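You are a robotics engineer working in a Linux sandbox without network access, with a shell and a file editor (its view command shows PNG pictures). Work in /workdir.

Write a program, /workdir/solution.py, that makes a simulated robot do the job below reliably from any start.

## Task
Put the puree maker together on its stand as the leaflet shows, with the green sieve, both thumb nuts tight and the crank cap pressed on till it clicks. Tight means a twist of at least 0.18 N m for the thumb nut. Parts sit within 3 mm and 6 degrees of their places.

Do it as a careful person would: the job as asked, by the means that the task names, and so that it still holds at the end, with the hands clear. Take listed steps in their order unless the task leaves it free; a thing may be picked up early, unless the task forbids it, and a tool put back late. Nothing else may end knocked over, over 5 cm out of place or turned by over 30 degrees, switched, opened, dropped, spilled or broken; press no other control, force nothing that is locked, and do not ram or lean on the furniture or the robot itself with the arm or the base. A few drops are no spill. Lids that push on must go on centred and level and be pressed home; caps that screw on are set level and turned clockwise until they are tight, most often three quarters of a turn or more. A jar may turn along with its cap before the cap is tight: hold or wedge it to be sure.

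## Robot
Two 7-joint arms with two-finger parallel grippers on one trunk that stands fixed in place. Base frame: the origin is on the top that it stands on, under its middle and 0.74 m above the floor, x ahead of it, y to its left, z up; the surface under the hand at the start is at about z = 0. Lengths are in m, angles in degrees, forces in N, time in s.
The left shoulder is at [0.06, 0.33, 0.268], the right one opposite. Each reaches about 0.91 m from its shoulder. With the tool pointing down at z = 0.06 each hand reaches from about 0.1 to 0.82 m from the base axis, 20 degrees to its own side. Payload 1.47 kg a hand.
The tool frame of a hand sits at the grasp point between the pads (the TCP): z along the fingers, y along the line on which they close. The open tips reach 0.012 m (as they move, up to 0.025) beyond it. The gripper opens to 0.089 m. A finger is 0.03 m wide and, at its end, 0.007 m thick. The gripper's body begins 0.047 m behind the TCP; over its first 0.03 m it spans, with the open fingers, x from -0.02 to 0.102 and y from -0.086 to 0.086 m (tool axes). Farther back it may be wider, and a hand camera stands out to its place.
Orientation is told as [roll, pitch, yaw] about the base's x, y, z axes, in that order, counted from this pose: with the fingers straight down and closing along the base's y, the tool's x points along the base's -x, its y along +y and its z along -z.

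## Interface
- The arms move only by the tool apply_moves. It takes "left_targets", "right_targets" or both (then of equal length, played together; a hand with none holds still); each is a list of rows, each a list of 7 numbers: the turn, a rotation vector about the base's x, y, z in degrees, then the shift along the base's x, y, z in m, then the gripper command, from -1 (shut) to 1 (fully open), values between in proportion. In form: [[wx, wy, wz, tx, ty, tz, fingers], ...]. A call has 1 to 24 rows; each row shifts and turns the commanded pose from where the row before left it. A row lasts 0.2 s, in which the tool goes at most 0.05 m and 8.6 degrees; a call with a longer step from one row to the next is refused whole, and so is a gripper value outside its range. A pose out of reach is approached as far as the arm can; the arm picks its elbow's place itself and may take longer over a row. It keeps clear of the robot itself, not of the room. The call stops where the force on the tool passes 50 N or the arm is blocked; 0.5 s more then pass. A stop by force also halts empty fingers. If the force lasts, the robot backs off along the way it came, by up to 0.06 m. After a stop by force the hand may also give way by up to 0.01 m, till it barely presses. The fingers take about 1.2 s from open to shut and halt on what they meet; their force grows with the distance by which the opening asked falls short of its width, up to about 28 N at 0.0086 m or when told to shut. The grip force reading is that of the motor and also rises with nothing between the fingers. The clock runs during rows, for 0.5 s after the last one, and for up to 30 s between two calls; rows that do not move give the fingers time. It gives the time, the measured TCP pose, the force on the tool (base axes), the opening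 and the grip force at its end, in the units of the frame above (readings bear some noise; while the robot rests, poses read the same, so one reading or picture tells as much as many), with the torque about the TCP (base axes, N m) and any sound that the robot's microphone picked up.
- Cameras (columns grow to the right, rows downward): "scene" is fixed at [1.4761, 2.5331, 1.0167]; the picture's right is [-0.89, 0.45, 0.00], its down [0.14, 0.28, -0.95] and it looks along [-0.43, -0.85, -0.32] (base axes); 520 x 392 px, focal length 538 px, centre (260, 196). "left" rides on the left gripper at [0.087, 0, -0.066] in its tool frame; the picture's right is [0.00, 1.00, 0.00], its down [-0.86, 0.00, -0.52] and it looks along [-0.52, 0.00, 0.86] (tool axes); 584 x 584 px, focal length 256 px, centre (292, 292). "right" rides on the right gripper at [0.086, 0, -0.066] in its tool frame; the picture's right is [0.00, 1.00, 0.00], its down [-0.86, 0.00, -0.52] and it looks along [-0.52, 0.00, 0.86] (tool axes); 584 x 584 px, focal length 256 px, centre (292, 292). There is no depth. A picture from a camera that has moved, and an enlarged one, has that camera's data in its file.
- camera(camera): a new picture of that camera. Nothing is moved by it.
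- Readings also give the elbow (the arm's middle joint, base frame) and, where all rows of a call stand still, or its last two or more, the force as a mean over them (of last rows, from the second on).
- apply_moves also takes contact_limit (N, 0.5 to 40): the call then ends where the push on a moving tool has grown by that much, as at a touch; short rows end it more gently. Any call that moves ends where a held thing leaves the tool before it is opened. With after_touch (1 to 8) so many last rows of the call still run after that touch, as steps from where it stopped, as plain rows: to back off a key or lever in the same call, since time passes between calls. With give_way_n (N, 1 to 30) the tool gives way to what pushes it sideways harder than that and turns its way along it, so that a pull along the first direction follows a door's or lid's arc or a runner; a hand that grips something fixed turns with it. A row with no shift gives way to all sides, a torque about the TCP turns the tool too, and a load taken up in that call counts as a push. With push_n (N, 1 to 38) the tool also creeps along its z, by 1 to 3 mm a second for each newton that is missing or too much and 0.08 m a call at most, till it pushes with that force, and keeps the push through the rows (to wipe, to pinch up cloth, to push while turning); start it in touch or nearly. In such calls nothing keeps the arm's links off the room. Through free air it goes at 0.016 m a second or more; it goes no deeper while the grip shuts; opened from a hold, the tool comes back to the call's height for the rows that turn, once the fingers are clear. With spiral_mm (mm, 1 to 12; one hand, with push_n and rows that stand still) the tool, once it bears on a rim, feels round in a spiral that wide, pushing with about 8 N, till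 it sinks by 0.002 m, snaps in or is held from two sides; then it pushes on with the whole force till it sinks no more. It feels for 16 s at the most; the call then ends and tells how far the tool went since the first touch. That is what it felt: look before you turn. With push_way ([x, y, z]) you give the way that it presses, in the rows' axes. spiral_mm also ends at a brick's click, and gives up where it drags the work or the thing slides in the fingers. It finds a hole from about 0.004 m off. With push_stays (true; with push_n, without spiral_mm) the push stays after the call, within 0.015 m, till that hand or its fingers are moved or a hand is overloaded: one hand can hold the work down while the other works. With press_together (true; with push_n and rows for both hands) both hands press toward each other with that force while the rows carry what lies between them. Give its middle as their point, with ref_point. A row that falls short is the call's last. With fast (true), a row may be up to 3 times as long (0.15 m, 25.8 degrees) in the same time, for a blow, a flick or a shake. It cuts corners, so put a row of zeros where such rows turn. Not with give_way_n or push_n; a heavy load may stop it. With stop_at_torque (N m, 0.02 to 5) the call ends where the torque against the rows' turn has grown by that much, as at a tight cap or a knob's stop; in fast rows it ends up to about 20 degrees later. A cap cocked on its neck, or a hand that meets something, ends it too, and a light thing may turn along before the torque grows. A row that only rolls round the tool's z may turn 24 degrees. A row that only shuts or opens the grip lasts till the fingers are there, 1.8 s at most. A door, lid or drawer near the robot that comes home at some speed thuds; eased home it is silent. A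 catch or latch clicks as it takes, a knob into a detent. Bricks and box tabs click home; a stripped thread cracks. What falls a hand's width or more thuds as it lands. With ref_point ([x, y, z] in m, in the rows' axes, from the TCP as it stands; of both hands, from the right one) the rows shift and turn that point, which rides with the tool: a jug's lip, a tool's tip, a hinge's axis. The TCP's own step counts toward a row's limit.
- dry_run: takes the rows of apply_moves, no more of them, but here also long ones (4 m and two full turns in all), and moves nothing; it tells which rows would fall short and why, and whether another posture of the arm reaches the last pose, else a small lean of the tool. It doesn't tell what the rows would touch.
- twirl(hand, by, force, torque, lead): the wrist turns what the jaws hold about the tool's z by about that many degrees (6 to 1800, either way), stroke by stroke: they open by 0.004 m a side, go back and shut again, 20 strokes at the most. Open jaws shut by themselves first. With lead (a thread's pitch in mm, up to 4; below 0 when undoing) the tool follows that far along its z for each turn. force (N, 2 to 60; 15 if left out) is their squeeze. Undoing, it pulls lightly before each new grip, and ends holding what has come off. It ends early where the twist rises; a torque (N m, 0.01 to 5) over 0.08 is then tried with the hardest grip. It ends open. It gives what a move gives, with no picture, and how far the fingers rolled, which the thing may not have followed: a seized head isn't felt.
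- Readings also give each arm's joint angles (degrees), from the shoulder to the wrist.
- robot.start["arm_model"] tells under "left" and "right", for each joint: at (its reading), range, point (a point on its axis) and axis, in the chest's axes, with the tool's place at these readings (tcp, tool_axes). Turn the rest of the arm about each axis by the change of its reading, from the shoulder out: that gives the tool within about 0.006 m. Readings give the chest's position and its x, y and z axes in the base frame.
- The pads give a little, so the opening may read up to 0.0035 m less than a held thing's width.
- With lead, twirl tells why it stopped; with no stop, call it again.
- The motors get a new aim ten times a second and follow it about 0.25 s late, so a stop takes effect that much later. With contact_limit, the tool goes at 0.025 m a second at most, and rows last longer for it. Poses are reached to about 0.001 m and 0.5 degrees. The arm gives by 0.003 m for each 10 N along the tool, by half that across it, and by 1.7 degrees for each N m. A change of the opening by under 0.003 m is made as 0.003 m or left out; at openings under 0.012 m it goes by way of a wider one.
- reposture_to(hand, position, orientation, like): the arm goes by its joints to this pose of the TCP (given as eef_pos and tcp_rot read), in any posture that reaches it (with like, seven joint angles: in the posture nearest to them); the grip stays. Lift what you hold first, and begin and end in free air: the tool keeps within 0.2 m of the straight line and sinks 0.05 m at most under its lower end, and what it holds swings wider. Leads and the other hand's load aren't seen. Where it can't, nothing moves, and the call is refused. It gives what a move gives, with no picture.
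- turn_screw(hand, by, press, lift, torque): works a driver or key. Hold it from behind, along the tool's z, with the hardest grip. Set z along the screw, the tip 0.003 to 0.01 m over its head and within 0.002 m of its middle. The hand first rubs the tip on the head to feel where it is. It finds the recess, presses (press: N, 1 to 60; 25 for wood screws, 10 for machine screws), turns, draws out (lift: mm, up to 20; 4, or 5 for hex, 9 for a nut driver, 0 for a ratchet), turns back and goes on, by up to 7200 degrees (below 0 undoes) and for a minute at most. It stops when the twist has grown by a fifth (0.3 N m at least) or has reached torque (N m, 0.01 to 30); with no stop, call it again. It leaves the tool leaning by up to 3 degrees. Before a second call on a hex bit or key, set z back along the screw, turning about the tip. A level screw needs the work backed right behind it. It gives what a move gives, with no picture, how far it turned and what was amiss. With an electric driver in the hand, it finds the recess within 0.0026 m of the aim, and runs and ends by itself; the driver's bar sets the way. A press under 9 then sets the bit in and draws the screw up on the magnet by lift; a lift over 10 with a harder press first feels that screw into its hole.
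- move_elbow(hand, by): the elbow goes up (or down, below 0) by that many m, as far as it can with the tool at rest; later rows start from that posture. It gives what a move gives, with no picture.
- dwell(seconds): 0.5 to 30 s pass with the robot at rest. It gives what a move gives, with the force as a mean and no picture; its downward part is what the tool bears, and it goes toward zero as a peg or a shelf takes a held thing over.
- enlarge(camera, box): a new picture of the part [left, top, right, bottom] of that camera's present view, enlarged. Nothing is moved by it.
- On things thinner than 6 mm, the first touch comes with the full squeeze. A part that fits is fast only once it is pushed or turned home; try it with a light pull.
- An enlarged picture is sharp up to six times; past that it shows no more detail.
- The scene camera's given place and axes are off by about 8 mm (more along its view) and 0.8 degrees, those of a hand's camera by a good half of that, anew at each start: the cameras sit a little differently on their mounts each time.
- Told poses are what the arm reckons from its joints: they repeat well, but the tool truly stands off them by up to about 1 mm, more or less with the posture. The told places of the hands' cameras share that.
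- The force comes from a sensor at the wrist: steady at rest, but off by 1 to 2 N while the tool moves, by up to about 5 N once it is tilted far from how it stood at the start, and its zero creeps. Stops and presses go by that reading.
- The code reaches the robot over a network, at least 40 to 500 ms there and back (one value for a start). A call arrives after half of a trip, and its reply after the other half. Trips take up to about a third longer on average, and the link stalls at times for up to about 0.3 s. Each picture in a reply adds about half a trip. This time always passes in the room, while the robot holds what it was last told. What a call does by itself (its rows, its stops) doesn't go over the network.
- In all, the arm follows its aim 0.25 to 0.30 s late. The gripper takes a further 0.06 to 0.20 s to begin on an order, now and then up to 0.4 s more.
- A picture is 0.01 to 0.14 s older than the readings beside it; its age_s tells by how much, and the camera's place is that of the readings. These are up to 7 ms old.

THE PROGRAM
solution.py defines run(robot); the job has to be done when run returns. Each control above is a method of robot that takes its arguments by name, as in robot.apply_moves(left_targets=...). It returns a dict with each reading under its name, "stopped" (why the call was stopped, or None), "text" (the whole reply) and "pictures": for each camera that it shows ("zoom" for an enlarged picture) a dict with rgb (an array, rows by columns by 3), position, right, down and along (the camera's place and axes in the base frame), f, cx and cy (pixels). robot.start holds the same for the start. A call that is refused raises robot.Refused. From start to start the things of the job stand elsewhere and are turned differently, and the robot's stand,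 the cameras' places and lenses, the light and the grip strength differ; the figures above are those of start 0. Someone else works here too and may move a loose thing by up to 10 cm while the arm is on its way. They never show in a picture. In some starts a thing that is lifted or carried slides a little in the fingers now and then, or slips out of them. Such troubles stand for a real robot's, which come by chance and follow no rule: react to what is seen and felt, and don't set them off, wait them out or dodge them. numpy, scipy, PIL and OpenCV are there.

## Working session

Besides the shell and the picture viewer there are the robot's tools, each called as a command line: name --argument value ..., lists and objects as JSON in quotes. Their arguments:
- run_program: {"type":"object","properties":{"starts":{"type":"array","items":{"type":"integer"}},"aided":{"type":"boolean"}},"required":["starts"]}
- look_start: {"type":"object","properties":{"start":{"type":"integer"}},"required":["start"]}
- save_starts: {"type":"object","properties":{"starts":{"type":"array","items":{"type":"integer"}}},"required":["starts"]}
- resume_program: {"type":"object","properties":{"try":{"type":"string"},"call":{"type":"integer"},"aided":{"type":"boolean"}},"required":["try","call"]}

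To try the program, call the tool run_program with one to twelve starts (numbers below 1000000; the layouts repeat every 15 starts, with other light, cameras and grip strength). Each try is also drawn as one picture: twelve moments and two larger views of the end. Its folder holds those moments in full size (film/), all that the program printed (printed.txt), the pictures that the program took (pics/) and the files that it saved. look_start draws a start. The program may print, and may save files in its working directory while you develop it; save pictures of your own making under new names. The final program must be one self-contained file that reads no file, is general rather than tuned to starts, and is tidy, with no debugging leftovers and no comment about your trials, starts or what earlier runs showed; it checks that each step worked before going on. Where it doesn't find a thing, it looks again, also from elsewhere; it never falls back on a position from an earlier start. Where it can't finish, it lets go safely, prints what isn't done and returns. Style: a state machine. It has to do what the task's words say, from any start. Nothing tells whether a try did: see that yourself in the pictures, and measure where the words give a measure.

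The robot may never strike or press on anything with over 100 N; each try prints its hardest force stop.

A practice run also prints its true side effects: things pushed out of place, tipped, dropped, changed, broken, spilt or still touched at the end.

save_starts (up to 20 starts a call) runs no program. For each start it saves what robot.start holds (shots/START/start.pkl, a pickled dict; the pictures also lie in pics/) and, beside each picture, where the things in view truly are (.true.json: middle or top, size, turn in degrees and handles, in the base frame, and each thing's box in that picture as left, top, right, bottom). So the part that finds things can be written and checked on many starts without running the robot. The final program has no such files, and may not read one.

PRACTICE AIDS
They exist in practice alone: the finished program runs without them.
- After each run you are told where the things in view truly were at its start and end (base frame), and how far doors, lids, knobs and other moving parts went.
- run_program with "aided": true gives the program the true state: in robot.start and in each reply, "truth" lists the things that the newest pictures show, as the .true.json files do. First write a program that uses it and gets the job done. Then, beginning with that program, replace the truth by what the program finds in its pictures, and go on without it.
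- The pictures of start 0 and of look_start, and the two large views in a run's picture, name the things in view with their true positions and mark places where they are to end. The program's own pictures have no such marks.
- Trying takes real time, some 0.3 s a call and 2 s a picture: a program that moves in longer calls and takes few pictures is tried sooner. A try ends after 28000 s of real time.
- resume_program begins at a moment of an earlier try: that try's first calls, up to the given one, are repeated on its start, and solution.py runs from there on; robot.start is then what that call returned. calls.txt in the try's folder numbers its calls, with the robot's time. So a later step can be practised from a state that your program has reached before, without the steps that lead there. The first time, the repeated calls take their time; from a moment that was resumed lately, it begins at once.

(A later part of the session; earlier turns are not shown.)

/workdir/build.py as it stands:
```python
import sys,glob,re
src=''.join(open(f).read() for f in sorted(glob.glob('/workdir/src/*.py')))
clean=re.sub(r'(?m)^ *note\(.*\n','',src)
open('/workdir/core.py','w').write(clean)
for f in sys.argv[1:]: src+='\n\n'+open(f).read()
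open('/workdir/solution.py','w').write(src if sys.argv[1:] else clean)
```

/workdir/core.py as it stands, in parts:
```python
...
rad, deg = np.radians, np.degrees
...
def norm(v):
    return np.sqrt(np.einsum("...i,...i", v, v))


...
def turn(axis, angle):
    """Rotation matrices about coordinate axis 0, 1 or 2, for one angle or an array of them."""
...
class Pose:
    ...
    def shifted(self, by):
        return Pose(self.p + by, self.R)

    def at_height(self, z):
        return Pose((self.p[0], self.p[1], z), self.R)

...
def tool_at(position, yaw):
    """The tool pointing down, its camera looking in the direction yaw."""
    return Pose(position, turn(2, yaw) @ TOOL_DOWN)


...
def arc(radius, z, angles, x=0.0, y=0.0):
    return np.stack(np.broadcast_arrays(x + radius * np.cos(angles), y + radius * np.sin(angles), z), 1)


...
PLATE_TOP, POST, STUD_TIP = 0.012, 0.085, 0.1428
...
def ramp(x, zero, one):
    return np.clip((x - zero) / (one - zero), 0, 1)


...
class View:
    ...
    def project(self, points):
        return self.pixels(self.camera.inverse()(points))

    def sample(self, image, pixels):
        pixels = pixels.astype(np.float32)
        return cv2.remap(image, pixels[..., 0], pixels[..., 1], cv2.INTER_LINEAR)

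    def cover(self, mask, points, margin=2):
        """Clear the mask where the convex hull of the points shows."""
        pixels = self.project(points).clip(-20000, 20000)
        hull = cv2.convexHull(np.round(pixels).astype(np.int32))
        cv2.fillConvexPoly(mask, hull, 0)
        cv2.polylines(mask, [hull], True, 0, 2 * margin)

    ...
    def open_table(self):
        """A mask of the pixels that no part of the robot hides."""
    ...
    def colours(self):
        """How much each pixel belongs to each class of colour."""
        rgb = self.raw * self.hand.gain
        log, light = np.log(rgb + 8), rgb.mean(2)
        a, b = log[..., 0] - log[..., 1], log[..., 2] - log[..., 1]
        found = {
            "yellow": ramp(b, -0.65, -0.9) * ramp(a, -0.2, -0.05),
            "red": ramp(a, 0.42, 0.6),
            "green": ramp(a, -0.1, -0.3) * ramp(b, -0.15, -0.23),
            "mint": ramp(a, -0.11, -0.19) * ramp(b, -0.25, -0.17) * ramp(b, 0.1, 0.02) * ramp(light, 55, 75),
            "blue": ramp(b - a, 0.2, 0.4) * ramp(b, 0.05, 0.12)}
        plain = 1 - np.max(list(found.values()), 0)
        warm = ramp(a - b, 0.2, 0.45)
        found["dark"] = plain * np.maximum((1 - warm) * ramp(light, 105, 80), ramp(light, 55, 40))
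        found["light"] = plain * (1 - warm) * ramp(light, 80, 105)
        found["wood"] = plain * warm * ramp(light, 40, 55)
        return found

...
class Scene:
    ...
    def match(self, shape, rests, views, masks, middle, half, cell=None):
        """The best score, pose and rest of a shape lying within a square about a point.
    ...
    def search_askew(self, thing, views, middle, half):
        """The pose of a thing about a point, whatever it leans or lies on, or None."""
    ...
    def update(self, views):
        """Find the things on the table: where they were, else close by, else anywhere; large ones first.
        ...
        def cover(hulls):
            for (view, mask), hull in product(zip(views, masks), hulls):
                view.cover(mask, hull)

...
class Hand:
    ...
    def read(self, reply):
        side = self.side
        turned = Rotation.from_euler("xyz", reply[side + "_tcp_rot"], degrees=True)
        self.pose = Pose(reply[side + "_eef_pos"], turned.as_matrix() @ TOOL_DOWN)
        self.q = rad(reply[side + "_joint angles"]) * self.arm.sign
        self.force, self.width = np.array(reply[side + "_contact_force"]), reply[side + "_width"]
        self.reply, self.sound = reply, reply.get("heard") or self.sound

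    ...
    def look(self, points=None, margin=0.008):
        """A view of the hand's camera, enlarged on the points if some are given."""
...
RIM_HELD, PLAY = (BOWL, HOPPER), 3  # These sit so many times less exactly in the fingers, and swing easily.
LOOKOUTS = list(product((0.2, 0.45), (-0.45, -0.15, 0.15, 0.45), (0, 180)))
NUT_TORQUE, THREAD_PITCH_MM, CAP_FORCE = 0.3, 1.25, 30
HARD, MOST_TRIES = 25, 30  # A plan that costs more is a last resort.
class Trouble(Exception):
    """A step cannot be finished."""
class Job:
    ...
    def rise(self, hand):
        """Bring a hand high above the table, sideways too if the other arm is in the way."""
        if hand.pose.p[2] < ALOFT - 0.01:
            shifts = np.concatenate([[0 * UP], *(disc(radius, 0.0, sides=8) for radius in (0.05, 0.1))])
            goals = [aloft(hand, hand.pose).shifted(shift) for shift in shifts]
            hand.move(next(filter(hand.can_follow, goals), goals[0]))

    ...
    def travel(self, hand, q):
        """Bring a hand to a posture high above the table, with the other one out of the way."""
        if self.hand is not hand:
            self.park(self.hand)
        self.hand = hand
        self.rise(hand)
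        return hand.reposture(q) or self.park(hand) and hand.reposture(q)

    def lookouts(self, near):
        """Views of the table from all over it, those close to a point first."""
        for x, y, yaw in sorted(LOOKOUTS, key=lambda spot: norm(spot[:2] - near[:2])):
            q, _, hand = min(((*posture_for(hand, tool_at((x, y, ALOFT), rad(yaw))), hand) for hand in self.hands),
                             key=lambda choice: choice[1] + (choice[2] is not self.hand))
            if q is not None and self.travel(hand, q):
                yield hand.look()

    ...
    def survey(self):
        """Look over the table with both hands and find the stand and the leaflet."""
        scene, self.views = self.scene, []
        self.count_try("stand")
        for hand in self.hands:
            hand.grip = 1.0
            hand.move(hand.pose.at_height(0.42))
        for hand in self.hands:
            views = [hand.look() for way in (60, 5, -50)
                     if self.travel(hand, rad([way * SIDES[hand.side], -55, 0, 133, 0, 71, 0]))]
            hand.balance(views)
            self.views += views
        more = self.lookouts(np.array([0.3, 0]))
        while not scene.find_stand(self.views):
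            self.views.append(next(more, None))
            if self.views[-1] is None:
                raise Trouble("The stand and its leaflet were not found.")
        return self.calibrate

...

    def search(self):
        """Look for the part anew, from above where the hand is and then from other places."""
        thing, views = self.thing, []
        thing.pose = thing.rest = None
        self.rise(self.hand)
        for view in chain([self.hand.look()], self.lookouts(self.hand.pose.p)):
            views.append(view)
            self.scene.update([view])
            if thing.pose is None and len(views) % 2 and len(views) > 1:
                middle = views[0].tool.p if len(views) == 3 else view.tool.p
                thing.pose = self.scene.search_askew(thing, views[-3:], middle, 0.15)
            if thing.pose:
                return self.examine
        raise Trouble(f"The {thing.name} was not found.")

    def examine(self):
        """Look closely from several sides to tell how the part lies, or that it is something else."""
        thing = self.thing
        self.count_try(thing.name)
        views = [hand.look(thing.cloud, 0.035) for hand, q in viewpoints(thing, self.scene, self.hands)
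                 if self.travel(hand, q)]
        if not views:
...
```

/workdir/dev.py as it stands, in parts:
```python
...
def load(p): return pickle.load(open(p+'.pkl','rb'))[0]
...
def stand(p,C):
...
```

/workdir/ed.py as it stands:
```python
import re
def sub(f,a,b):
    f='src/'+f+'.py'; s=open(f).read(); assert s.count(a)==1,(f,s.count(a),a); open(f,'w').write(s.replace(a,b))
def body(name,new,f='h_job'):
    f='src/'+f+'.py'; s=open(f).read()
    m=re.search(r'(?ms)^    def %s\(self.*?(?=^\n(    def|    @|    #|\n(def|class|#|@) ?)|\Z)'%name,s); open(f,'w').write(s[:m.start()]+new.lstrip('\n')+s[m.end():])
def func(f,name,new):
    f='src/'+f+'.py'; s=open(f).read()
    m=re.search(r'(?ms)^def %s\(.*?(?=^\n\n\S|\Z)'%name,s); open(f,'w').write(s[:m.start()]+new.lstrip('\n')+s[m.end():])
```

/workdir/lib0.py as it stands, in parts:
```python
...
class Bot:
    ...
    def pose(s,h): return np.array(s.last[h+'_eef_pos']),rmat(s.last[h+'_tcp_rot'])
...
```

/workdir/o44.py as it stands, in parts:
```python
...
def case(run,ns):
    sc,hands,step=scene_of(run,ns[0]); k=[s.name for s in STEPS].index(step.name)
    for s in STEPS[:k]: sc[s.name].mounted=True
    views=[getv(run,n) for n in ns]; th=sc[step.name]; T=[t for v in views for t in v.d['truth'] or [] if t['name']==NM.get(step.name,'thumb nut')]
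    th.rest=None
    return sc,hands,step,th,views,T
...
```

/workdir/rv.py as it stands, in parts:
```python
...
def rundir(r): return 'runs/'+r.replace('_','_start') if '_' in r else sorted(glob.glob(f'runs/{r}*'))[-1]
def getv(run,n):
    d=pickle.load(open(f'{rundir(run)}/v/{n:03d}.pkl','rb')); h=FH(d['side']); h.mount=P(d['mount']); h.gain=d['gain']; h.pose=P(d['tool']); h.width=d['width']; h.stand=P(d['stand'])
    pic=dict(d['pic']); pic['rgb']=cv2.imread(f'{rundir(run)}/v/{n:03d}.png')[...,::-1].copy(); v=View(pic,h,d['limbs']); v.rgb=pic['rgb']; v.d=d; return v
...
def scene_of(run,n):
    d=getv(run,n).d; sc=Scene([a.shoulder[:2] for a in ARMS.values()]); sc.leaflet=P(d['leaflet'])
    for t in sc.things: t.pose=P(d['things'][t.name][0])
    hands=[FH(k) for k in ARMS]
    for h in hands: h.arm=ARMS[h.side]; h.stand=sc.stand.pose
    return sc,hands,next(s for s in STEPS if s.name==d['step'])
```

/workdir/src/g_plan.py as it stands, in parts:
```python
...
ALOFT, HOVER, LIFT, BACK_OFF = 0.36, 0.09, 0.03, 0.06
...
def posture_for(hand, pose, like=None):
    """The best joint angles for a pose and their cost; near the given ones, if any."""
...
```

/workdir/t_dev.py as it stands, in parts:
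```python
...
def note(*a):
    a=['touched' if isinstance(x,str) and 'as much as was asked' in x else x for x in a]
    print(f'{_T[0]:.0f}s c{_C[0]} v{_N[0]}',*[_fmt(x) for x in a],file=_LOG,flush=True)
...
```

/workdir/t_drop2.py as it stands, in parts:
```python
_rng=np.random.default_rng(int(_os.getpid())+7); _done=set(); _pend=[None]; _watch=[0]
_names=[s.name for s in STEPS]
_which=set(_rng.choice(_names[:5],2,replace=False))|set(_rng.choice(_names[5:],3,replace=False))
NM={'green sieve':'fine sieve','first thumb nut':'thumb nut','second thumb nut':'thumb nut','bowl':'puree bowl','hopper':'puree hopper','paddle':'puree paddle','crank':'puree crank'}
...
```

View /workdir/tmp/a.png

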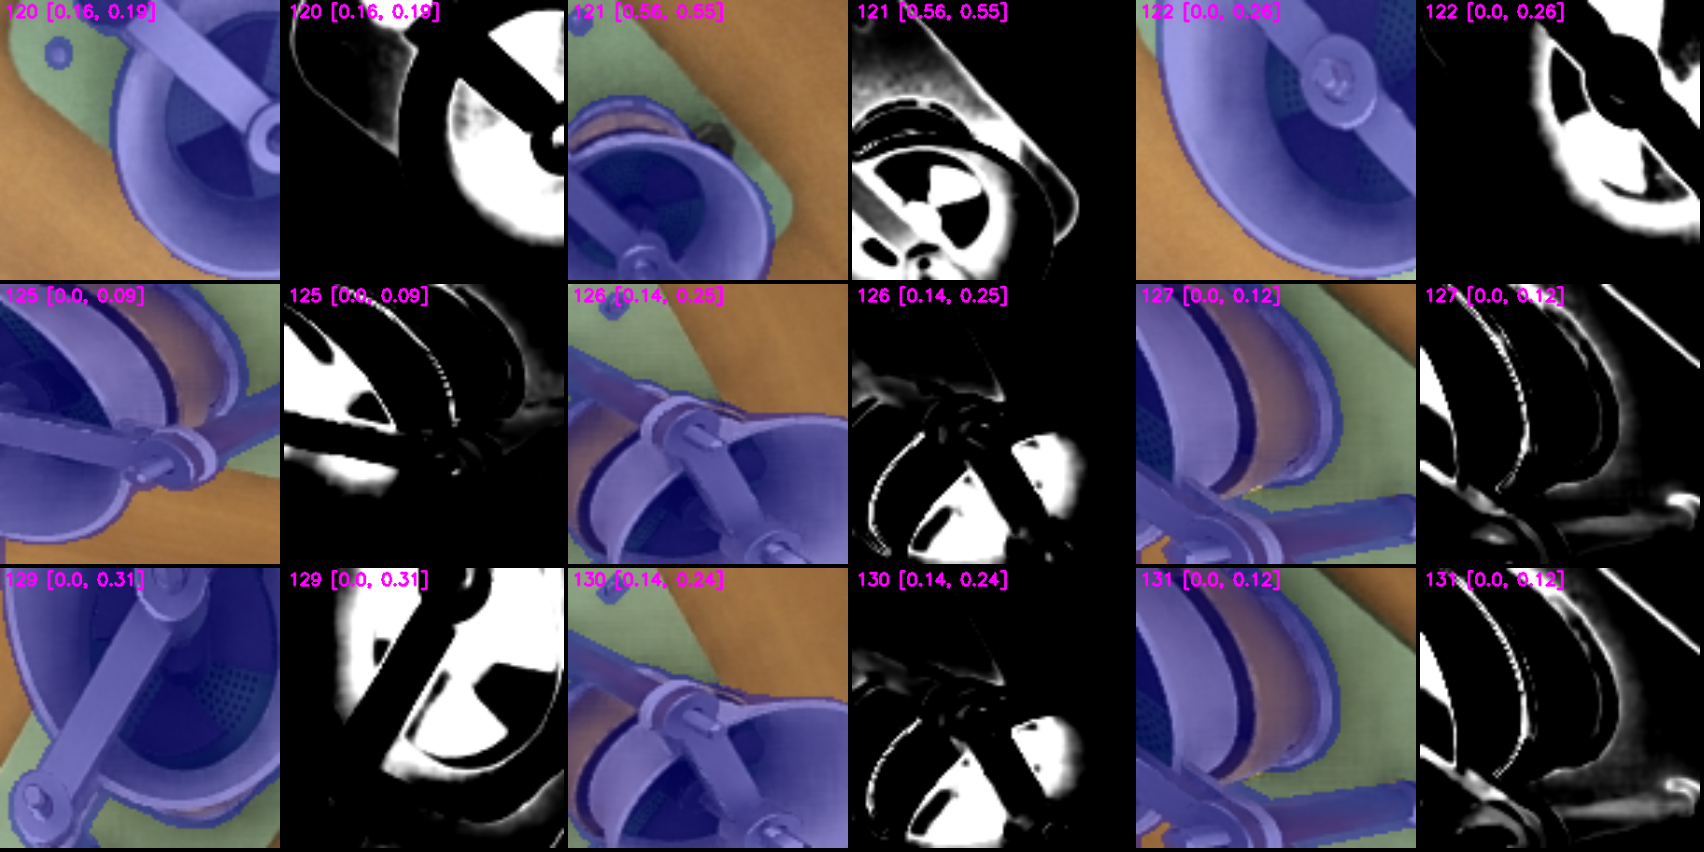

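```bash
cd /workdir && export OMP_NUM_THREADS=1; cat > o48.py <<'EOF'
from o44 import *
# colour stats: shaded plate vs nut
rows=[]
for run,ns in (('026_140',(121,126,127,131,101,102,103)),('026_141',(78,81,84)),('026_136',(76,77,80,81)),('026_135',(70,71,72,73)),('026_137',(64,65,66,67)),('026_133',(68,69))):
  for n in ns:
    sc,hands,step,th,views,T=case(run,(n,)); v=views[0]; m=v.open_table()
    for h in [hull for t in sc.things if t.mounted for hull in t.hulls if hull[:,2].max()>PLATE_TOP]: v.cover(m,h,3)
    g=np.stack(np.meshgrid(np.arange(-.08,.08,.004),np.arange(-.058,.058,.004),.012),-1).reshape(1,-1,3); px=v.project(v.hand.stand(g)); ok=v.sample(m,px)[0]>.99
    rgb=(v.sample(v.raw,px)[0]*v.hand.gain)[ok]
    if len(rgb)<30: continue
    L=rgb.mean(1); lg=np.log(rgb+8); a=lg[:,0]-lg[:,1]; b=lg[:,2]-lg[:,1]; d=v.sample(v.colours['dark'],px)[0][ok]
    k=L<np.percentile(L,30)
    s=f'{run} {n} plate light {np.percentile(L,[5,30,70]).round()} a {np.percentile(a[k],[10,50,90]).round(2)} b {np.median(b[k]):.2f} dark {d.mean():.2f}'
    for t in v.d['truth'] or []:
        if t['name']=='thumb nut' and t['centre'][2]<.05:
            q=v.project(np.array(t['centre'])+arc(.009,.006,np.arange(0,6,.5)))[None]
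            if v.sample(m,q).mean()>.4: c=np.median(v.sample(v.raw,q)[0][v.sample(m,q)[0]>.5]*v.hand.gain,0); l=np.log(c+8); s+=f' | nut {c.mean():.0f} {l[0]-l[1]:.2f} {l[2]-l[1]:.2f}'
    print(s)
EOF
python3 o48.py
```

```text
026_140 121 plate light [43. 80. 96.] a [-0.17 -0.15 -0.  ] b -0.14 dark 0.35 | nut 31 0.01 -0.01
026_140 126 plate light [ 97. 109. 123.] a [-0.17 -0.16 -0.15] b -0.14 dark 0.02
026_140 127 plate light [ 84. 101. 118.] a [-0.18 -0.17 -0.15] b -0.13 dark 0.04
026_140 131 plate light [ 80.  97. 112.] a [-0.19 -0.18 -0.15] b -0.13 dark 0.06
026_140 101 plate light [ 66.  82. 100.] a [-0.17 -0.16 -0.14] b -0.14 dark 0.24 | nut 52 -0.02 0.01
026_140 102 plate light [ 67.  85. 102.] a [-0.17 -0.16 -0.14] b -0.13 dark 0.18 | nut 44 -0.01 0.02
026_140 103 plate light [ 68.  88. 107.] a [-0.17 -0.16 -0.15] b -0.15 dark 0.18 | nut 48 0.00 0.01
026_141 78 plate light [ 85. 121. 171.] a [-0.21 -0.2  -0.18] b -0.11 dark 0.00
026_141 81 plate light [114. 133. 162.] a [-0.22 -0.21 -0.13] b -0.10 dark 0.00 | nut 66 -0.03 0.04
026_141 84 plate light [ 61.  93. 119.] a [-0.21 -0.2  -0.18] b -0.10 dark 0.11
026_136 76 plate light [ 69. 103. 131.] a [-0.2  -0.19 -0.18] b -0.14 dark 0.04
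026_136 77 plate light [ 94. 106. 116.] a [-0.2  -0.19 -0.18] b -0.12 dark 0.00
026_136 80 plate light [ 72.  86. 114.] a [-0.18 -0.16 -0.15] b -0.10 dark 0.12 | nut 100 0.05 0.02
026_136 81 plate light [ 64.  92. 116.] a [-0.19 -0.18 -0.16] b -0.12 dark 0.11
026_135 70 plate light [74. 87. 99.] a [-0.21 -0.17 -0.16] b -0.14 dark 0.09 | nut 32 -0.01 0.04 | nut 34 -0.01 0.05
026_135 71 plate light [117. 119. 150.] a [-0.05 -0.04 -0.04] b 0.04 dark 0.00 | nut 57 -0.02 0.05 | nut 61 -0.03 0.06
026_135 72 plate light [ 74. 103. 131.] a [-0.2  -0.12 -0.04] b -0.07 dark 0.08 | nut 56 -0.03 0.06 | nut 65 -0.03 0.06
026_135 73 plate light [ 77.  96. 131.] a [-0.21 -0.2  -0.13] b -0.10 dark 0.05 | nut 67 0.01 0.02 | nut 84 0.02 0.02
026_137 64 plate light [ 93. 100. 113.] a [-0.21 -0.18 -0.16] b -0.13 dark 0.02 | nut 41 0.03 -0.02 | nut 41 0.01 -0.05
026_137 65 plate light [129. 135. 142.] a [-0.2  -0.18 -0.18] b -0.12 dark 0.00 | nut 56 -0.02 0.04 | nut 57 -0.03 0.04
026_137 66 plate light [ 91. 110. 150.] a [-0.21 -0.2  -0.19] b -0.10 dark 0.00 | nut 58 0.01 0.03 | nut 65 -0.03 0.04
026_137 67 plate light [ 64.  76. 111.] a [-0.2  -0.17 -0.16] b -0.12 dark 0.16 | nut 90 -0.02 0.04 | nut 66 -0.01 0.04
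026_133 68 plate light [107. 116. 134.] a [-0.19 -0.19 -0.18] b -0.11 dark 0.00 | nut 55 -0.02 0.02
026_133 69 plate light [55. 67. 87.] a [-0.21 -0.19 -0.18] b -0.12 dark 0.27 | nut 32 -0.04 0.02
```

```bash
cd /workdir && export OMP_NUM_THREADS=1; cat > o49.py <<'EOF'
# detection scores on recorded survey views (1..6) of logged runs
from rv import *
import core
res={}
runs=[f.split('/')[1].replace('_start','_') for f in sorted(glob.glob('runs/02[0146]*/v/014.pkl'))][int(sys.argv[2])::2]
for run in runs:
    sc0,hands,step=scene_of(run,15); views=[getv(run,n) for n in range(1,7)]; late={v.hand.side:v for v in (getv(run,n) for n in range(7,40) if __import__('os').path.exists(f'{rundir(run)}/v/{n:03d}.pkl'))}
    for v in views: v.hand.gain=late[v.hand.side].hand.gain; v.hand.mount=late[v.hand.side].hand.mount
    for t in sc0.things:
        if t.pose is None: continue
        res[run,t.name]=max(sc0.match(t.shape,[t.rest],[v],[v.open_table()],t.pose.p,.02)[0] for v in views)
pickle.dump(res,open(f'tmp/det_{sys.argv[1]}{sys.argv[2]}.pkl','wb'))
EOF
(python3 o49.py old 0 & python3 o49.py old 1; wait)
python3 - <<'EOF'
from ed import *
sub('d_view','ramp(a, -0.11, -0.19) * ramp(b, -0.25, -0.17) * ramp(b, 0.1, 0.02) * ramp(light, 55, 75)','ramp(a, -0.08, -0.14) * ramp(b, -0.25, -0.17) * ramp(b, 0.1, 0.02) * ramp(light, 45, 62)')
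EOF
python3 build.py; (python3 o49.py new 0 & python3 o49.py new 1; wait); python3 - <<'EOF'
import pickle,numpy as np
L=lambda k:{**pickle.load(open(f'tmp/det_{k}0.pkl','rb')),**pickle.load(open(f'tmp/det_{k}1.pkl','rb'))}
o,n=L('old'),L('new')
for name in dict.fromkeys(k[1] for k in o):
    a=np.array([(o[k],n[k]) for k in o if k[1]==name]); print(f'{name:18s}',len(a),np.sort(a[:,0])[:3].round(2),np.sort(a[:,1])[:3].round(2),'worst drop',(a[:,1]-a[:,0]).min().round(2))
EOF
```

```text
stand              48 [0.59 0.65 0.68] [0.72 0.74 0.75] worst drop 0.03
crock              47 [0.57 0.58 0.59] [0.57 0.58 0.59] worst drop -0.0
hopper             48 [0.88 0.89 0.9 ] [0.9  0.91 0.92] worst drop 0.0
bowl               48 [0.85 0.85 0.87] [0.85 0.86 0.88] worst drop 0.0
green sieve        48 [0.96 0.97 0.97] [0.96 0.97 0.97] worst drop 0.0
red sieve          48 [0.97 0.98 0.98] [0.97 0.98 0.98] worst drop 0.0
bridge bar         48 [0.84 0.84 0.85] [0.84 0.84 0.85] worst drop 0.0
paddle             48 [0.75 0.79 0.8 ] [0.75 0.78 0.81] worst drop -0.0
crank              48 [0.76 0.82 0.82] [0.76 0.82 0.82] worst drop 0.0
first thumb nut    48 [0.82 0.84 0.85] [0.82 0.84 0.85] worst drop -0.0
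second thumb nut   48 [0.79 0.81 0.82] [0.79 0.81 0.82] worst drop -0.0
crank cap          48 [0.82 0.84 0.86] [0.87 0.87 0.89] worst drop 0.0
```

```bash
cd /workdir && export OMP_NUM_THREADS=1; python3 - <<'EOF'
from ed import *
sub('h_job','LOOKOUTS = list(product((0.2, 0.45), (-0.45, -0.15, 0.15, 0.45), (0, 180)))\n','LOOKOUTS = np.array(list(product((0.2, 0.45), (-0.45, -0.15, 0.15, 0.45), (0,))))\n')
body('lookouts','''
    def look_round(self, spot, ways=(0, np.pi), distance=0.0):
        """Views of a spot from above, the camera looking in each of the ways in turn."""
        for way in ways:
            tool = tool_at(spot, way).shifted(-distance * turn(2, way)[:, 0]).at_height(ALOFT)
            q, _, hand = min(((*posture_for(hand, tool), hand) for hand in self.hands),
                             key=lambda choice: choice[1] + (choice[2] is not self.hand))
            if q is not None and self.travel(hand, q):
                yield hand.look()
''')
sub('h_job','''        more = self.lookouts(np.array([0.3, 0]))
''','''        more = chain.from_iterable(map(self.look_round, LOOKOUTS))
''')
body('search','''
    def search(self):
        """Look for the part anew: below the hand, then round the stand and all over the table, near places first."""
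        thing, stand = self.thing, self.scene.stand.pose
        thing.pose = thing.rest = None
        self.rise(self.hand)
        here, views = self.hand.pose.p, [self.hand.look()]
        self.scene.update(views)
        rounds = [(norm(spot - here), spot, self.look_round(spot)) for spot in LOOKOUTS]
        sides = stand.yaw + rad([90, 180, 270, 0])
        rounds.append((norm(stand.p - here) - 0.1, stand.p, self.look_round(stand.p, sides, 0.1)))
        for _, spot, more in sorted(rounds, key=lambda item: item[0]):
            while thing.pose is None and (view := next(more, None)):
                views.append(view)
                self.scene.update([view])
            thing.pose = thing.pose or self.scene.search_askew(thing, views[-4:], spot, 0.15)
            note("  search", len(views), thing.pose and thing.pose.p)
            if thing.pose:
                return self.examine
        raise Trouble(f"The {thing.name} was not found.")
''')
EOF
grep -n "lookouts" src/*.py; sed -n '/def viewpoints/,$p' src/g_plan.py | head -5
```

```text
def viewpoints(thing, scene, hands):
    """Hands and postures for a slanting look at a thing from up to three sides."""
    points, choices = scene.obstacles(but=thing), []
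    for hand, way, spin in product(hands, rad(ROUND[::2]), rad([0, -40, 40])):
        tool = tool_at((*thing.middle[:2] - 0.14 * np.array([np.cos(way), np.sin(way)]), ALOFT), way + spin)
```

```bash
cd /workdir && export OMP_NUM_THREADS=1; python3 - <<'EOF'
from ed import *
body('search','''
    def search(self):
        """Look for the part anew: below the hand, then round the stand and all over the table, near places first."""
        thing, stand = self.thing, self.scene.stand.pose
        thing.pose = thing.rest = None
        self.rise(self.hand)
        self.scene.update([self.hand.look()])
        here, sides = self.hand.pose.p * (1, 1, 0), stand.yaw + rad([90, 180, 270, 0])
        rounds = [(norm(spot - here), spot, self.look_round(spot)) for spot in LOOKOUTS]
        rounds.append((norm(stand.p - here) - 0.1, stand.p, self.look_round(stand.p, sides, 0.1)))
        for _, spot, more in sorted(rounds, key=lambda item: item[0]):
            views = []
            while thing.pose is None and (view := next(more, None)):
                views.append(view)
                self.scene.update([view])
            if thing.pose is None and len(views) > 1:
                thing.pose = self.scene.search_askew(thing, views, spot, 0.15)
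            note("  search", len(views), thing.pose and thing.pose.p)
            if thing.pose:
                return self.examine
        raise Trouble(f"The {thing.name} was not found.")
''')
s=open('t_drop2.py').read()
s=s.replace("_which=set(_rng.choice(_names[:5],2,replace=False))|set(_rng.choice(_names[5:],3,replace=False))","_which=set(_rng.choice(_names[:4],2,replace=False))|{'bridge bar','crank','crank cap'}|set(_rng.choice(_names[5:7],int(_rng.uniform()<.5)))")
open('t_drop2.py','w').write(s)
EOF
python3 build.py t_dev.py t_drop2.py; python3 -m pyflakes core.py 2>&1 | head; awk 'length>120' core.py
```

```text
python3.13: No module named pyflakes
                                 orientation=Rotation.from_matrix(path[-1].R @ TOOL_DOWN).as_euler("xyz", True).tolist(),
```

run_program --starts '[142,143,144,145,146,147,148,149,150,151,152,153]' --aided true

```text
start 142: the program ran to its end; ended at 1853 s after 619 calls; force stops 0; side effects: none; picture: runs/027_start142/film.png
truly, at the start (base frame, m): puree bowl middle [0.018, -0.194, 0.026], turned -23.0 degrees; puree hopper middle [0.24, -0.024, 0.025], turned 57.0 degrees; fine sieve middle [0.105, 0.05, 0.009], turned 44.0 degrees; puree paddle middle [0.225, -0.414, 0.044], turned -24.0 degrees; bridge bar middle [0.59, -0.508, 0.008], turned -60.0 degrees; puree crank middle [0.302, -0.472, 0.02], turned -129.0 degrees; thumb nut middle [0.243, -0.267, 0.009], turned 132.0 degrees; thumb nut middle [0.373, -0.348, 0.009], turned -179.0 degrees; crank cap middle [0.426, -0.229, 0.01], turned 89.0 degrees; leaflet middle [0.609, -0.03, 0.133], turned -42.0 degrees
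truly, at the end (base frame, m): puree bowl middle [0.3, -0.187, 0.038], turned -91.0 degrees; puree hopper middle [0.301, -0.188, 0.093], turned 135.0 degrees; fine sieve middle [0.3, -0.187, 0.08], turned -1.0 degrees; puree paddle middle [0.302, -0.186, 0.118], turned 83.0 degrees; bridge bar middle [0.3, -0.187, 0.126], turned -45.0 degrees; puree crank middle [0.299, -0.23, 0.112], turned 110.0 degrees; thumb nut middle [0.24, -0.127, 0.134], turned 77.0 degrees; thumb nut middle [0.361, -0.248, 0.134], turned 167.0 degrees; crank cap middle [0.424, -0.243, 0.01], turned 80.0 degrees
The bowl slipped out of the fingers.
The green sieve slipped out of the fingers.
The bridge bar slipped out of the fingers.
The crank slipped out of the fingers.
Too many tries at the crank.
Not done: crank, crank cap.

start 143: the program ran to its end; ended at 844 s after 339 calls; force stops 0; side effects: none; picture: runs/027_start143/film.png
truly, at the start (base frame, m): puree bowl middle [0.024, 0.21, 0.026], turned -93.0 degrees; puree hopper middle [0.258, 0.25, 0.025], turned 89.0 degrees; fine sieve middle [0.124, 0.48, 0.009], turned 11.0 degrees; puree paddle middle [0.241, -0.046, 0.044], turned -66.0 degrees; bridge bar middle [0.056, -0.205, 0.008], turned 5.0 degrees; puree crank middle [0.241, -0.193, 0.02], turned -92.0 degrees; thumb nut middle [0.147, -0.101, 0.009], turned -28.0 degrees; thumb nut middle [0.362, 0.055, 0.009], turned -121.0 degrees; crank cap middle [0.329, -0.189, 0.01], turned 99.0 degrees; stoneware crock middle [0.55, -0.345, 0.043], turned -90.0 degrees; coarse sieve middle [0.27, 0.515, 0.009], turned -90.0 degrees; leaflet middle [0.533, 0.029, 0.133], turned -88.0 degrees
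truly, at the end (base frame, m): puree bowl middle [0.18, 0.104, 0.038], turned 17.0 degrees; puree hopper middle [0.18, 0.105, 0.093], turned 90.0 degrees; fine sieve middle [0.18, 0.105, 0.08], turned -64.0 degrees; puree paddle middle [0.176, 0.112, 0.105], turned -136.0 degrees; bridge bar middle [0.056, -0.205, 0.008], turned 5.0 degrees; puree crank middle [0.241, -0.193, 0.02], turned -92.0 degrees; thumb nut middle [0.147, -0.101, 0.009], turned -28.0 degrees; thumb nut middle [0.362, 0.055, 0.009], turned -121.0 degrees; crank cap middle [0.329, -0.189, 0.01], turned 99.0 degrees
The bowl slipped out of the fingers.
The paddle slipped out of the fingers.
The paddle was not found.
Not done: paddle, bridge bar, first thumb nut, second thumb nut, crank, crank cap.

start 144: the program ran to its end; ended at 994 s after 422 calls; force stops 0; side effects: none; picture: runs/027_start144/film.png
truly, at the start (base frame, m): puree bowl middle [0.272, 0.357, 0.026], turned -111.0 degrees; puree hopper middle [0.52, 0.219, 0.025], turned -134.0 degrees; fine sieve middle [0.43, 0.538, 0.009], turned 97.0 degrees; puree paddle middle [0.206, -0.066, 0.044], turned -91.0 degrees; bridge bar middle [0.342, -0.073, 0.008], turned 58.0 degrees; puree crank middle [0.177, 0.228, 0.02], turned 57.0 degrees; thumb nut middle [0.15, 0.129, 0.009], turned -106.0 degrees; thumb nut middle [0.371, 0.105, 0.009], turned 117.0 degrees; crank cap middle [0.116, -0.202, 0.01], turned 38.0 degrees; leaflet middle [0.595, -0.032, 0.133], turned -134.0 degrees; coarse sieve middle [0.661, 0.421, 0.009], turned -135.0 degrees
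truly, at the end (base frame, m): puree bowl middle [0.308, 0.194, 0.038], turned -157.0 degrees; puree hopper middle [0.308, 0.195, 0.093], turned 45.0 degrees; fine sieve middle [0.308, 0.194, 0.08], turned 36.0 degrees; puree paddle middle [0.362, 0.001, 0.019], turned 134.0 degrees; bridge bar middle [0.2, -0.08, 0.008], turned 0.0 degrees; puree crank middle [0.146, 0.039, 0.02], turned 0.0 degrees; thumb nut middle [0.15, 0.129, 0.009], turned -106.0 degrees; thumb nut middle [0.371, 0.105, 0.009], turned 117.0 degrees; crank cap middle [0.116, -0.202, 0.01], turned 38.0 degrees
The hopper slipped out of the fingers.
The paddle slipped out of the fingers.
The paddle was not found.
Not done: paddle, bridge bar, first thumb nut, second thumb nut, crank, crank cap.

start 145: the program ran to its end; ended at 1700 s after 615 calls; force stops 0; side effects: none; picture: runs/027_start145/film.png
truly, at the start (base frame, m): puree bowl middle [0.281, 0.401, 0.026], turned 26.0 degrees; puree hopper middle [0.517, 0.293, 0.025], turned -24.0 degrees; fine sieve middle [0.603, 0.534, 0.009], turned 86.0 degrees; puree paddle middle [0.177, 0.114, 0.045], turned -31.0 degrees; bridge bar middle [0.167, -0.182, 0.008], turned -13.0 degrees; puree crank middle [0.384, 0.035, 0.02], turned 77.0 degrees; thumb nut middle [0.347, 0.101, 0.009], turned 102.0 degrees; thumb nut middle [0.087, -0.066, 0.009], turned 85.0 degrees; crank cap middle [0.232, -0.035, 0.01], turned 179.0 degrees; coarse sieve middle [0.661, 0.421, 0.009], turned -135.0 degrees; leaflet middle [0.607, -0.016, 0.133], turned -130.0 degrees
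truly, at the end (base frame, m): puree bowl middle [0.307, 0.194, 0.038], turned -49.0 degrees; puree hopper middle [0.308, 0.195, 0.093], turned 45.0 degrees; fine sieve middle [0.308, 0.195, 0.08], turned 32.0 degrees; puree paddle middle [0.308, 0.193, 0.118], turned -13.0 degrees; bridge bar middle [0.307, 0.194, 0.126], turned 45.0 degrees; puree crank middle [0.311, 0.182, 0.104], turned 11.0 degrees; thumb nut middle [0.368, 0.255, 0.134], turned 112.0 degrees; thumb nut middle [0.247, 0.134, 0.134], turned 50.0 degrees; crank cap middle [0.232, -0.035, 0.01], turned 179.0 degrees
The green sieve slipped out of the fingers.
The paddle slipped out of the fingers.
The bridge bar slipped out of the fingers.
The crank slipped out of the fingers.
Too many tries at the crank.
Not done: crank, crank cap.

start 146: the program ran to its end; ended at 1458 s after 736 calls; force stops 2, the hardest at 80 N; side effects: none; picture: runs/027_start146/film.png
truly, at the start (base frame, m): puree bowl middle [0.434, 0.118, 0.026], turned -146.0 degrees; puree hopper middle [0.545, 0.264, 0.025], turned -131.0 degrees; fine sieve middle [0.345, 0.397, 0.009], turned 51.0 degrees; puree paddle middle [0.331, 0.02, 0.044], turned 34.0 degrees; bridge bar middle [0.024, 0.139, 0.008], turned -22.0 degrees; puree crank middle [0.138, 0.062, 0.02], turned -151.0 degrees; thumb nut middle [0.199, -0.157, 0.009], turned 94.0 degrees; thumb nut middle [0.189, 0.287, 0.009], turned -158.0 degrees; leaflet middle [0.609, 0.007, 0.133], turned -127.0 degrees; coarse sieve middle [0.661, 0.421, 0.009], turned -135.0 degrees
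truly, at the end (base frame, m): puree bowl middle [0.309, 0.194, 0.038], turned -143.0 degrees; puree hopper middle [0.308, 0.195, 0.093], turned -135.0 degrees; fine sieve middle [0.308, 0.194, 0.08], turned 7.0 degrees; puree paddle middle [0.31, 0.196, 0.118], turned 105.0 degrees; bridge bar middle [0.308, 0.194, 0.126], turned 45.0 degrees; puree crank middle [0.282, 0.201, 0.156], turned 165.0 degrees; thumb nut middle [0.368, 0.255, 0.134], turned 139.0 degrees; thumb nut middle [0.247, 0.134, 0.134], turned -173.0 degrees; crank cap middle [0.308, 0.195, 0.16], turned -69.0 degrees
The bowl slipped out of the fingers.
The hopper slipped out of the fingers.
The bridge bar slipped out of the fingers.
The second thumb nut slipped out of the fingers.
The crank slipped out of the fingers.
The crank cap slipped out of the fingers.
The puree maker is assembled.

start 147: the program ran to its end; ended at 1386 s after 654 calls; force stops 0; side effects: none; picture: runs/027_start147/film.png
truly, at the start (base frame, m): puree bowl middle [0.171, -0.224, 0.026], turned -139.0 degrees; puree hopper middle [0.277, -0.023, 0.025], turned 75.0 degrees; fine sieve middle [0.091, -0.11, 0.009], turned -56.0 degrees; puree paddle middle [0.488, -0.23, 0.044], turned 4.0 degrees; bridge bar middle [0.382, -0.445, 0.008], turned 128.0 degrees; puree crank middle [0.597, -0.309, 0.02], turned 166.0 degrees; thumb nut middle [0.415, -0.159, 0.009], turned -42.0 degrees; thumb nut middle [0.311, -0.312, 0.009], turned 122.0 degrees; crank cap middle [0.697, -0.269, 0.01], turned 32.0 degrees; leaflet middle [0.569, 0.013, 0.133], turned -44.0 degrees
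truly, at the end (base frame, m): puree bowl middle [0.3, -0.187, 0.038], turned -108.0 degrees; puree hopper middle [0.301, -0.187, 0.093], turned 135.0 degrees; fine sieve middle [0.302, -0.187, 0.065], turned -172.0 degrees; puree paddle middle [0.488, -0.23, 0.044], turned 4.0 degrees; bridge bar middle [0.382, -0.445, 0.008], turned 128.0 degrees; puree crank middle [0.597, -0.309, 0.02], turned 166.0 degrees; thumb nut middle [0.415, -0.159, 0.009], turned -42.0 degrees; thumb nut middle [0.441, -0.359, 0.009], turned -180.0 degrees; crank cap middle [0.697, -0.269, 0.01], turned 32.0 degrees
The hopper slipped out of the fingers.
The green sieve slipped out of the fingers.
Too many tries at the green sieve.
Not done: green sieve, paddle, bridge bar, first thumb nut, second thumb nut, crank, crank cap.

start 148: the program ran to its end; ended at 638 s after 282 calls; force stops 0; side effects: none; picture: runs/027_start148/film.png
truly, at the start (base frame, m): puree bowl middle [0.093, 0.167, 0.026], turned 174.0 degrees; puree hopper middle [0.353, 0.301, 0.025], turned -87.0 degrees; fine sieve middle [0.213, 0.404, 0.009], turned 91.0 degrees; puree paddle middle [0.312, -0.139, 0.044], turned 149.0 degrees; bridge bar middle [0.179, -0.118, 0.008], turned 80.0 degrees; puree crank middle [0.396, 0.124, 0.02], turned -33.0 degrees; thumb nut middle [0.077, -0.087, 0.009], turned -70.0 degrees; thumb nut middle [0.46, -0.139, 0.009], turned -78.0 degrees; crank cap middle [0.394, -0.303, 0.01], turned 91.0 degrees; leaflet middle [0.572, 0.185, 0.133], turned -89.0 degrees
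truly, at the end (base frame, m): puree bowl middle [0.231, 0.105, 0.038], turned -122.0 degrees; puree hopper middle [0.234, 0.108, 0.106], turned -90.0 degrees; fine sieve middle [0.382, 0.013, 0.009], turned 9.0 degrees; puree paddle middle [0.382, 0.024, 0.02], turned -126.0 degrees; bridge bar middle [0.179, -0.118, 0.008], turned 80.0 degrees; puree crank middle [0.396, 0.124, 0.02], turned -33.0 degrees; thumb nut middle [0.077, -0.087, 0.009], turned -70.0 degrees; thumb nut middle [0.46, -0.139, 0.009], turned -78.0 degrees; crank cap middle [0.394, -0.303, 0.01], turned 91.0 degrees
The bowl slipped out of the fingers.
The paddle slipped out of the fingers.
The paddle was not found.
Not done: paddle, bridge bar, first thumb nut, second thumb nut, crank, crank cap.

start 149: the program ran to its end; ended at 584 s after 244 calls; force stops 0; side effects: none; picture: runs/027_start149/film.png
truly, at the start (base frame, m): puree bowl middle [0.376, 0.413, 0.026], turned -156.0 degrees; puree hopper middle [0.552, 0.262, 0.025], turned -132.0 degrees; fine sieve middle [0.46, 0.522, 0.009], turned -10.0 degrees; puree paddle middle [0.18, -0.155, 0.044], turned -133.0 degrees; bridge bar middle [0.117, -0.024, 0.008], turned 43.0 degrees; puree crank middle [0.325, 0.041, 0.02], turned -63.0 degrees; thumb nut middle [0.264, 0.306, 0.009], turned 9.0 degrees; thumb nut middle [0.397, 0.133, 0.009], turned 10.0 degrees; crank cap middle [0.157, 0.164, 0.01], turned -20.0 degrees; leaflet middle [0.555, -0.033, 0.133], turned -129.0 degrees
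truly, at the end (base frame, m): puree bowl middle [0.4, 0.008, 0.026], turned -44.0 degrees; puree hopper middle [0.552, 0.262, 0.025], turned -132.0 degrees; fine sieve middle [0.46, 0.522, 0.009], turned -10.0 degrees; puree paddle middle [0.18, -0.155, 0.044], turned -133.0 degrees; bridge bar middle [0.117, -0.024, 0.008], turned 43.0 degrees; puree crank middle [0.527, 0.4, 0.02], turned 1.0 degrees; thumb nut middle [0.262, -0.019, 0.009], turned -1.0 degrees; thumb nut middle [0.395, 0.127, 0.012], turned 6.0 degrees; crank cap middle [0.157, 0.164, 0.01], turned -20.0 degrees
The bowl slipped out of the fingers.
The bowl was not found.
Not done: bowl, hopper, green sieve, paddle, bridge bar, first thumb nut, second thumb nut, crank, crank cap.

start 150: the program ran to its end; ended at 735 s after 331 calls; force stops 0; side effects: none; picture: runs/027_start150/film.png
truly, at the start (base frame, m): puree bowl middle [0.314, 0.38, 0.026], turned -173.0 degrees; puree hopper middle [0.495, 0.289, 0.025], turned -141.0 degrees; fine sieve middle [0.417, 0.519, 0.009], turned -38.0 degrees; puree paddle middle [0.209, 0.256, 0.044], turned 144.0 degrees; bridge bar middle [0.276, -0.131, 0.008], turned -47.0 degrees; puree crank middle [0.057, 0.093, 0.02], turned 144.0 degrees; thumb nut middle [0.299, 0.061, 0.009], turned -39.0 degrees; thumb nut middle [0.175, 0.153, 0.009], turned -40.0 degrees; crank cap middle [0.135, 0.118, 0.01], turned 51.0 degrees; leaflet middle [0.555, -0.036, 0.133], turned -141.0 degrees
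truly, at the end (base frame, m): puree bowl middle [0.306, 0.195, 0.038], turned 139.0 degrees; puree hopper middle [0.307, 0.195, 0.093], turned 45.0 degrees; fine sieve middle [0.307, 0.195, 0.08], turned -98.0 degrees; puree paddle middle [0.295, 0.198, 0.111], turned 61.0 degrees; bridge bar middle [0.276, -0.131, 0.008], turned -47.0 degrees; puree crank middle [0.057, 0.093, 0.02], turned 144.0 degrees; thumb nut middle [0.299, 0.061, 0.009], turned -39.0 degrees; thumb nut middle [0.378, 0.039, 0.009], turned -45.0 degrees; crank cap middle [0.135, 0.118, 0.01], turned 51.0 degrees
The hopper slipped out of the fingers.
The paddle slipped out of the fingers.
The paddle was not found.
Not done: paddle, bridge bar, first thumb nut, second thumb nut, crank, crank cap.

start 151: the program ran to its end; ended at 1615 s after 729 calls; force stops 0; side effects: none; picture: runs/027_start151/film.png
truly, at the start (base frame, m): puree bowl middle [0.104, -0.128, 0.026], turned 87.0 degrees; puree hopper middle [0.287, -0.029, 0.025], turned -115.0 degrees; fine sieve middle [0.223, -0.292, 0.009], turned 65.0 degrees; puree paddle middle [0.456, -0.222, 0.044], turned -158.0 degrees; bridge bar middle [0.459, -0.451, 0.008], turned -79.0 degrees; puree crank middle [0.539, -0.302, 0.02], turned -128.0 degrees; thumb nut middle [0.633, -0.351, 0.009], turned 162.0 degrees; thumb nut middle [0.445, -0.075, 0.009], turned -76.0 degrees; crank cap middle [0.395, -0.135, 0.01], turned 54.0 degrees; leaflet middle [0.503, 0.08, 0.133], turned -45.0 degrees
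truly, at the end (base frame, m): puree bowl middle [0.299, -0.188, 0.038], turned 49.0 degrees; puree hopper middle [0.3, -0.187, 0.093], turned -45.0 degrees; fine sieve middle [0.301, -0.187, 0.08], turned 82.0 degrees; puree paddle middle [0.299, -0.186, 0.118], turned -165.0 degrees; bridge bar middle [0.3, -0.187, 0.126], turned -45.0 degrees; puree crank middle [0.294, -0.213, 0.156], turned -105.0 degrees; thumb nut middle [0.361, -0.247, 0.134], turned 155.0 degrees; thumb nut middle [0.24, -0.127, 0.134], turned -172.0 degrees; crank cap middle [0.3, -0.187, 0.16], turned 160.0 degrees
The green sieve slipped out of the fingers.
The hopper slipped out of the fingers.
The paddle slipped out of the fingers.
The bridge bar slipped out of the fingers.
The crank slipped out of the fingers.
The crank cap slipped out of the fingers.
The puree maker is assembled.

start 152: the program ran to its end; ended at 1808 s after 790 calls; force stops 0; side effects: none; picture: runs/027_start152/film.png
truly, at the start (base frame, m): puree bowl middle [0.336, 0.438, 0.026], turned -8.0 degrees; puree hopper middle [0.526, 0.31, 0.025], turned -124.0 degrees; fine sieve middle [0.473, 0.505, 0.009], turned -8.0 degrees; puree paddle middle [0.266, 0.02, 0.044], turned 32.0 degrees; bridge bar middle [0.093, 0.021, 0.008], turned -44.0 degrees; puree crank middle [0.159, 0.17, 0.02], turned -155.0 degrees; thumb nut middle [0.282, -0.165, 0.009], turned 80.0 degrees; thumb nut middle [0.353, 0.049, 0.009], turned 89.0 degrees; crank cap middle [0.398, 0.098, 0.01], turned 150.0 degrees; leaflet middle [0.628, 0.006, 0.133], turned -139.0 degrees
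truly, at the end (base frame, m): puree bowl middle [0.309, 0.195, 0.038], turned -75.0 degrees; puree hopper middle [0.308, 0.194, 0.093], turned 45.0 degrees; fine sieve middle [0.309, 0.195, 0.08], turned -53.0 degrees; puree paddle middle [0.306, 0.195, 0.118], turned -135.0 degrees; bridge bar middle [0.308, 0.195, 0.126], turned 45.0 degrees; puree crank middle [0.282, 0.201, 0.156], turned 165.0 degrees; thumb nut middle [0.247, 0.134, 0.134], turned 83.0 degrees; crank cap middle [0.331, 0.182, 0.085], turned -60.0 degrees
The bowl slipped out of the fingers.
The paddle slipped out of the fingers.
The bridge bar slipped out of the fingers.
The first thumb nut slipped out of the fingers.
The crank slipped out of the fingers.
The crank cap slipped out of the fingers.
The crank cap was not found.
Not done: crank cap.

start 153: the program ran to its end; ended at 786 s after 351 calls; force stops 0; side effects: none; picture: runs/027_start153/film.png
truly, at the start (base frame, m): puree bowl middle [0.196, 0.412, 0.026], turned -168.0 degrees; puree hopper middle [0.374, 0.412, 0.025], turned -89.0 degrees; fine sieve middle [0.08, 0.591, 0.009], turned -35.0 degrees; puree paddle middle [0.401, 0.241, 0.044], turned -13.0 degrees; bridge bar middle [0.052, 0.168, 0.008], turned 38.0 degrees; puree crank middle [0.277, -0.106, 0.02], turned 47.0 degrees; thumb nut middle [0.364, 0.164, 0.009], turned -13.0 degrees; thumb nut middle [0.274, 0.066, 0.009], turned 15.0 degrees; crank cap middle [0.136, 0.028, 0.01], turned -124.0 degrees; coarse sieve middle [0.32, 0.615, 0.009], turned -90.0 degrees; leaflet middle [0.589, 0.151, 0.133], turned -94.0 degrees
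truly, at the end (base frame, m): puree bowl middle [0.229, 0.205, 0.038], turned 141.0 degrees; puree hopper middle [0.399, 0.142, 0.025], turned -67.0 degrees; fine sieve middle [0.08, 0.591, 0.009], turned -35.0 degrees; puree paddle middle [0.22, -0.021, 0.044], turned 0.0 degrees; bridge bar middle [0.052, 0.168, 0.008], turned 38.0 degrees; puree crank middle [0.277, -0.106, 0.02], turned 47.0 degrees; thumb nut middle [0.39, 0.15, 0.009], turned 50.0 degrees; thumb nut middle [0.274, 0.066, 0.009], turned 15.0 degrees; crank cap middle [0.136, 0.028, 0.01], turned -124.0 degrees
The hopper slipped out of the fingers.
Too many tries at the hopper.
Not done: hopper, green sieve, paddle, bridge bar, first thumb nut, second thumb nut, crank, crank cap.
```

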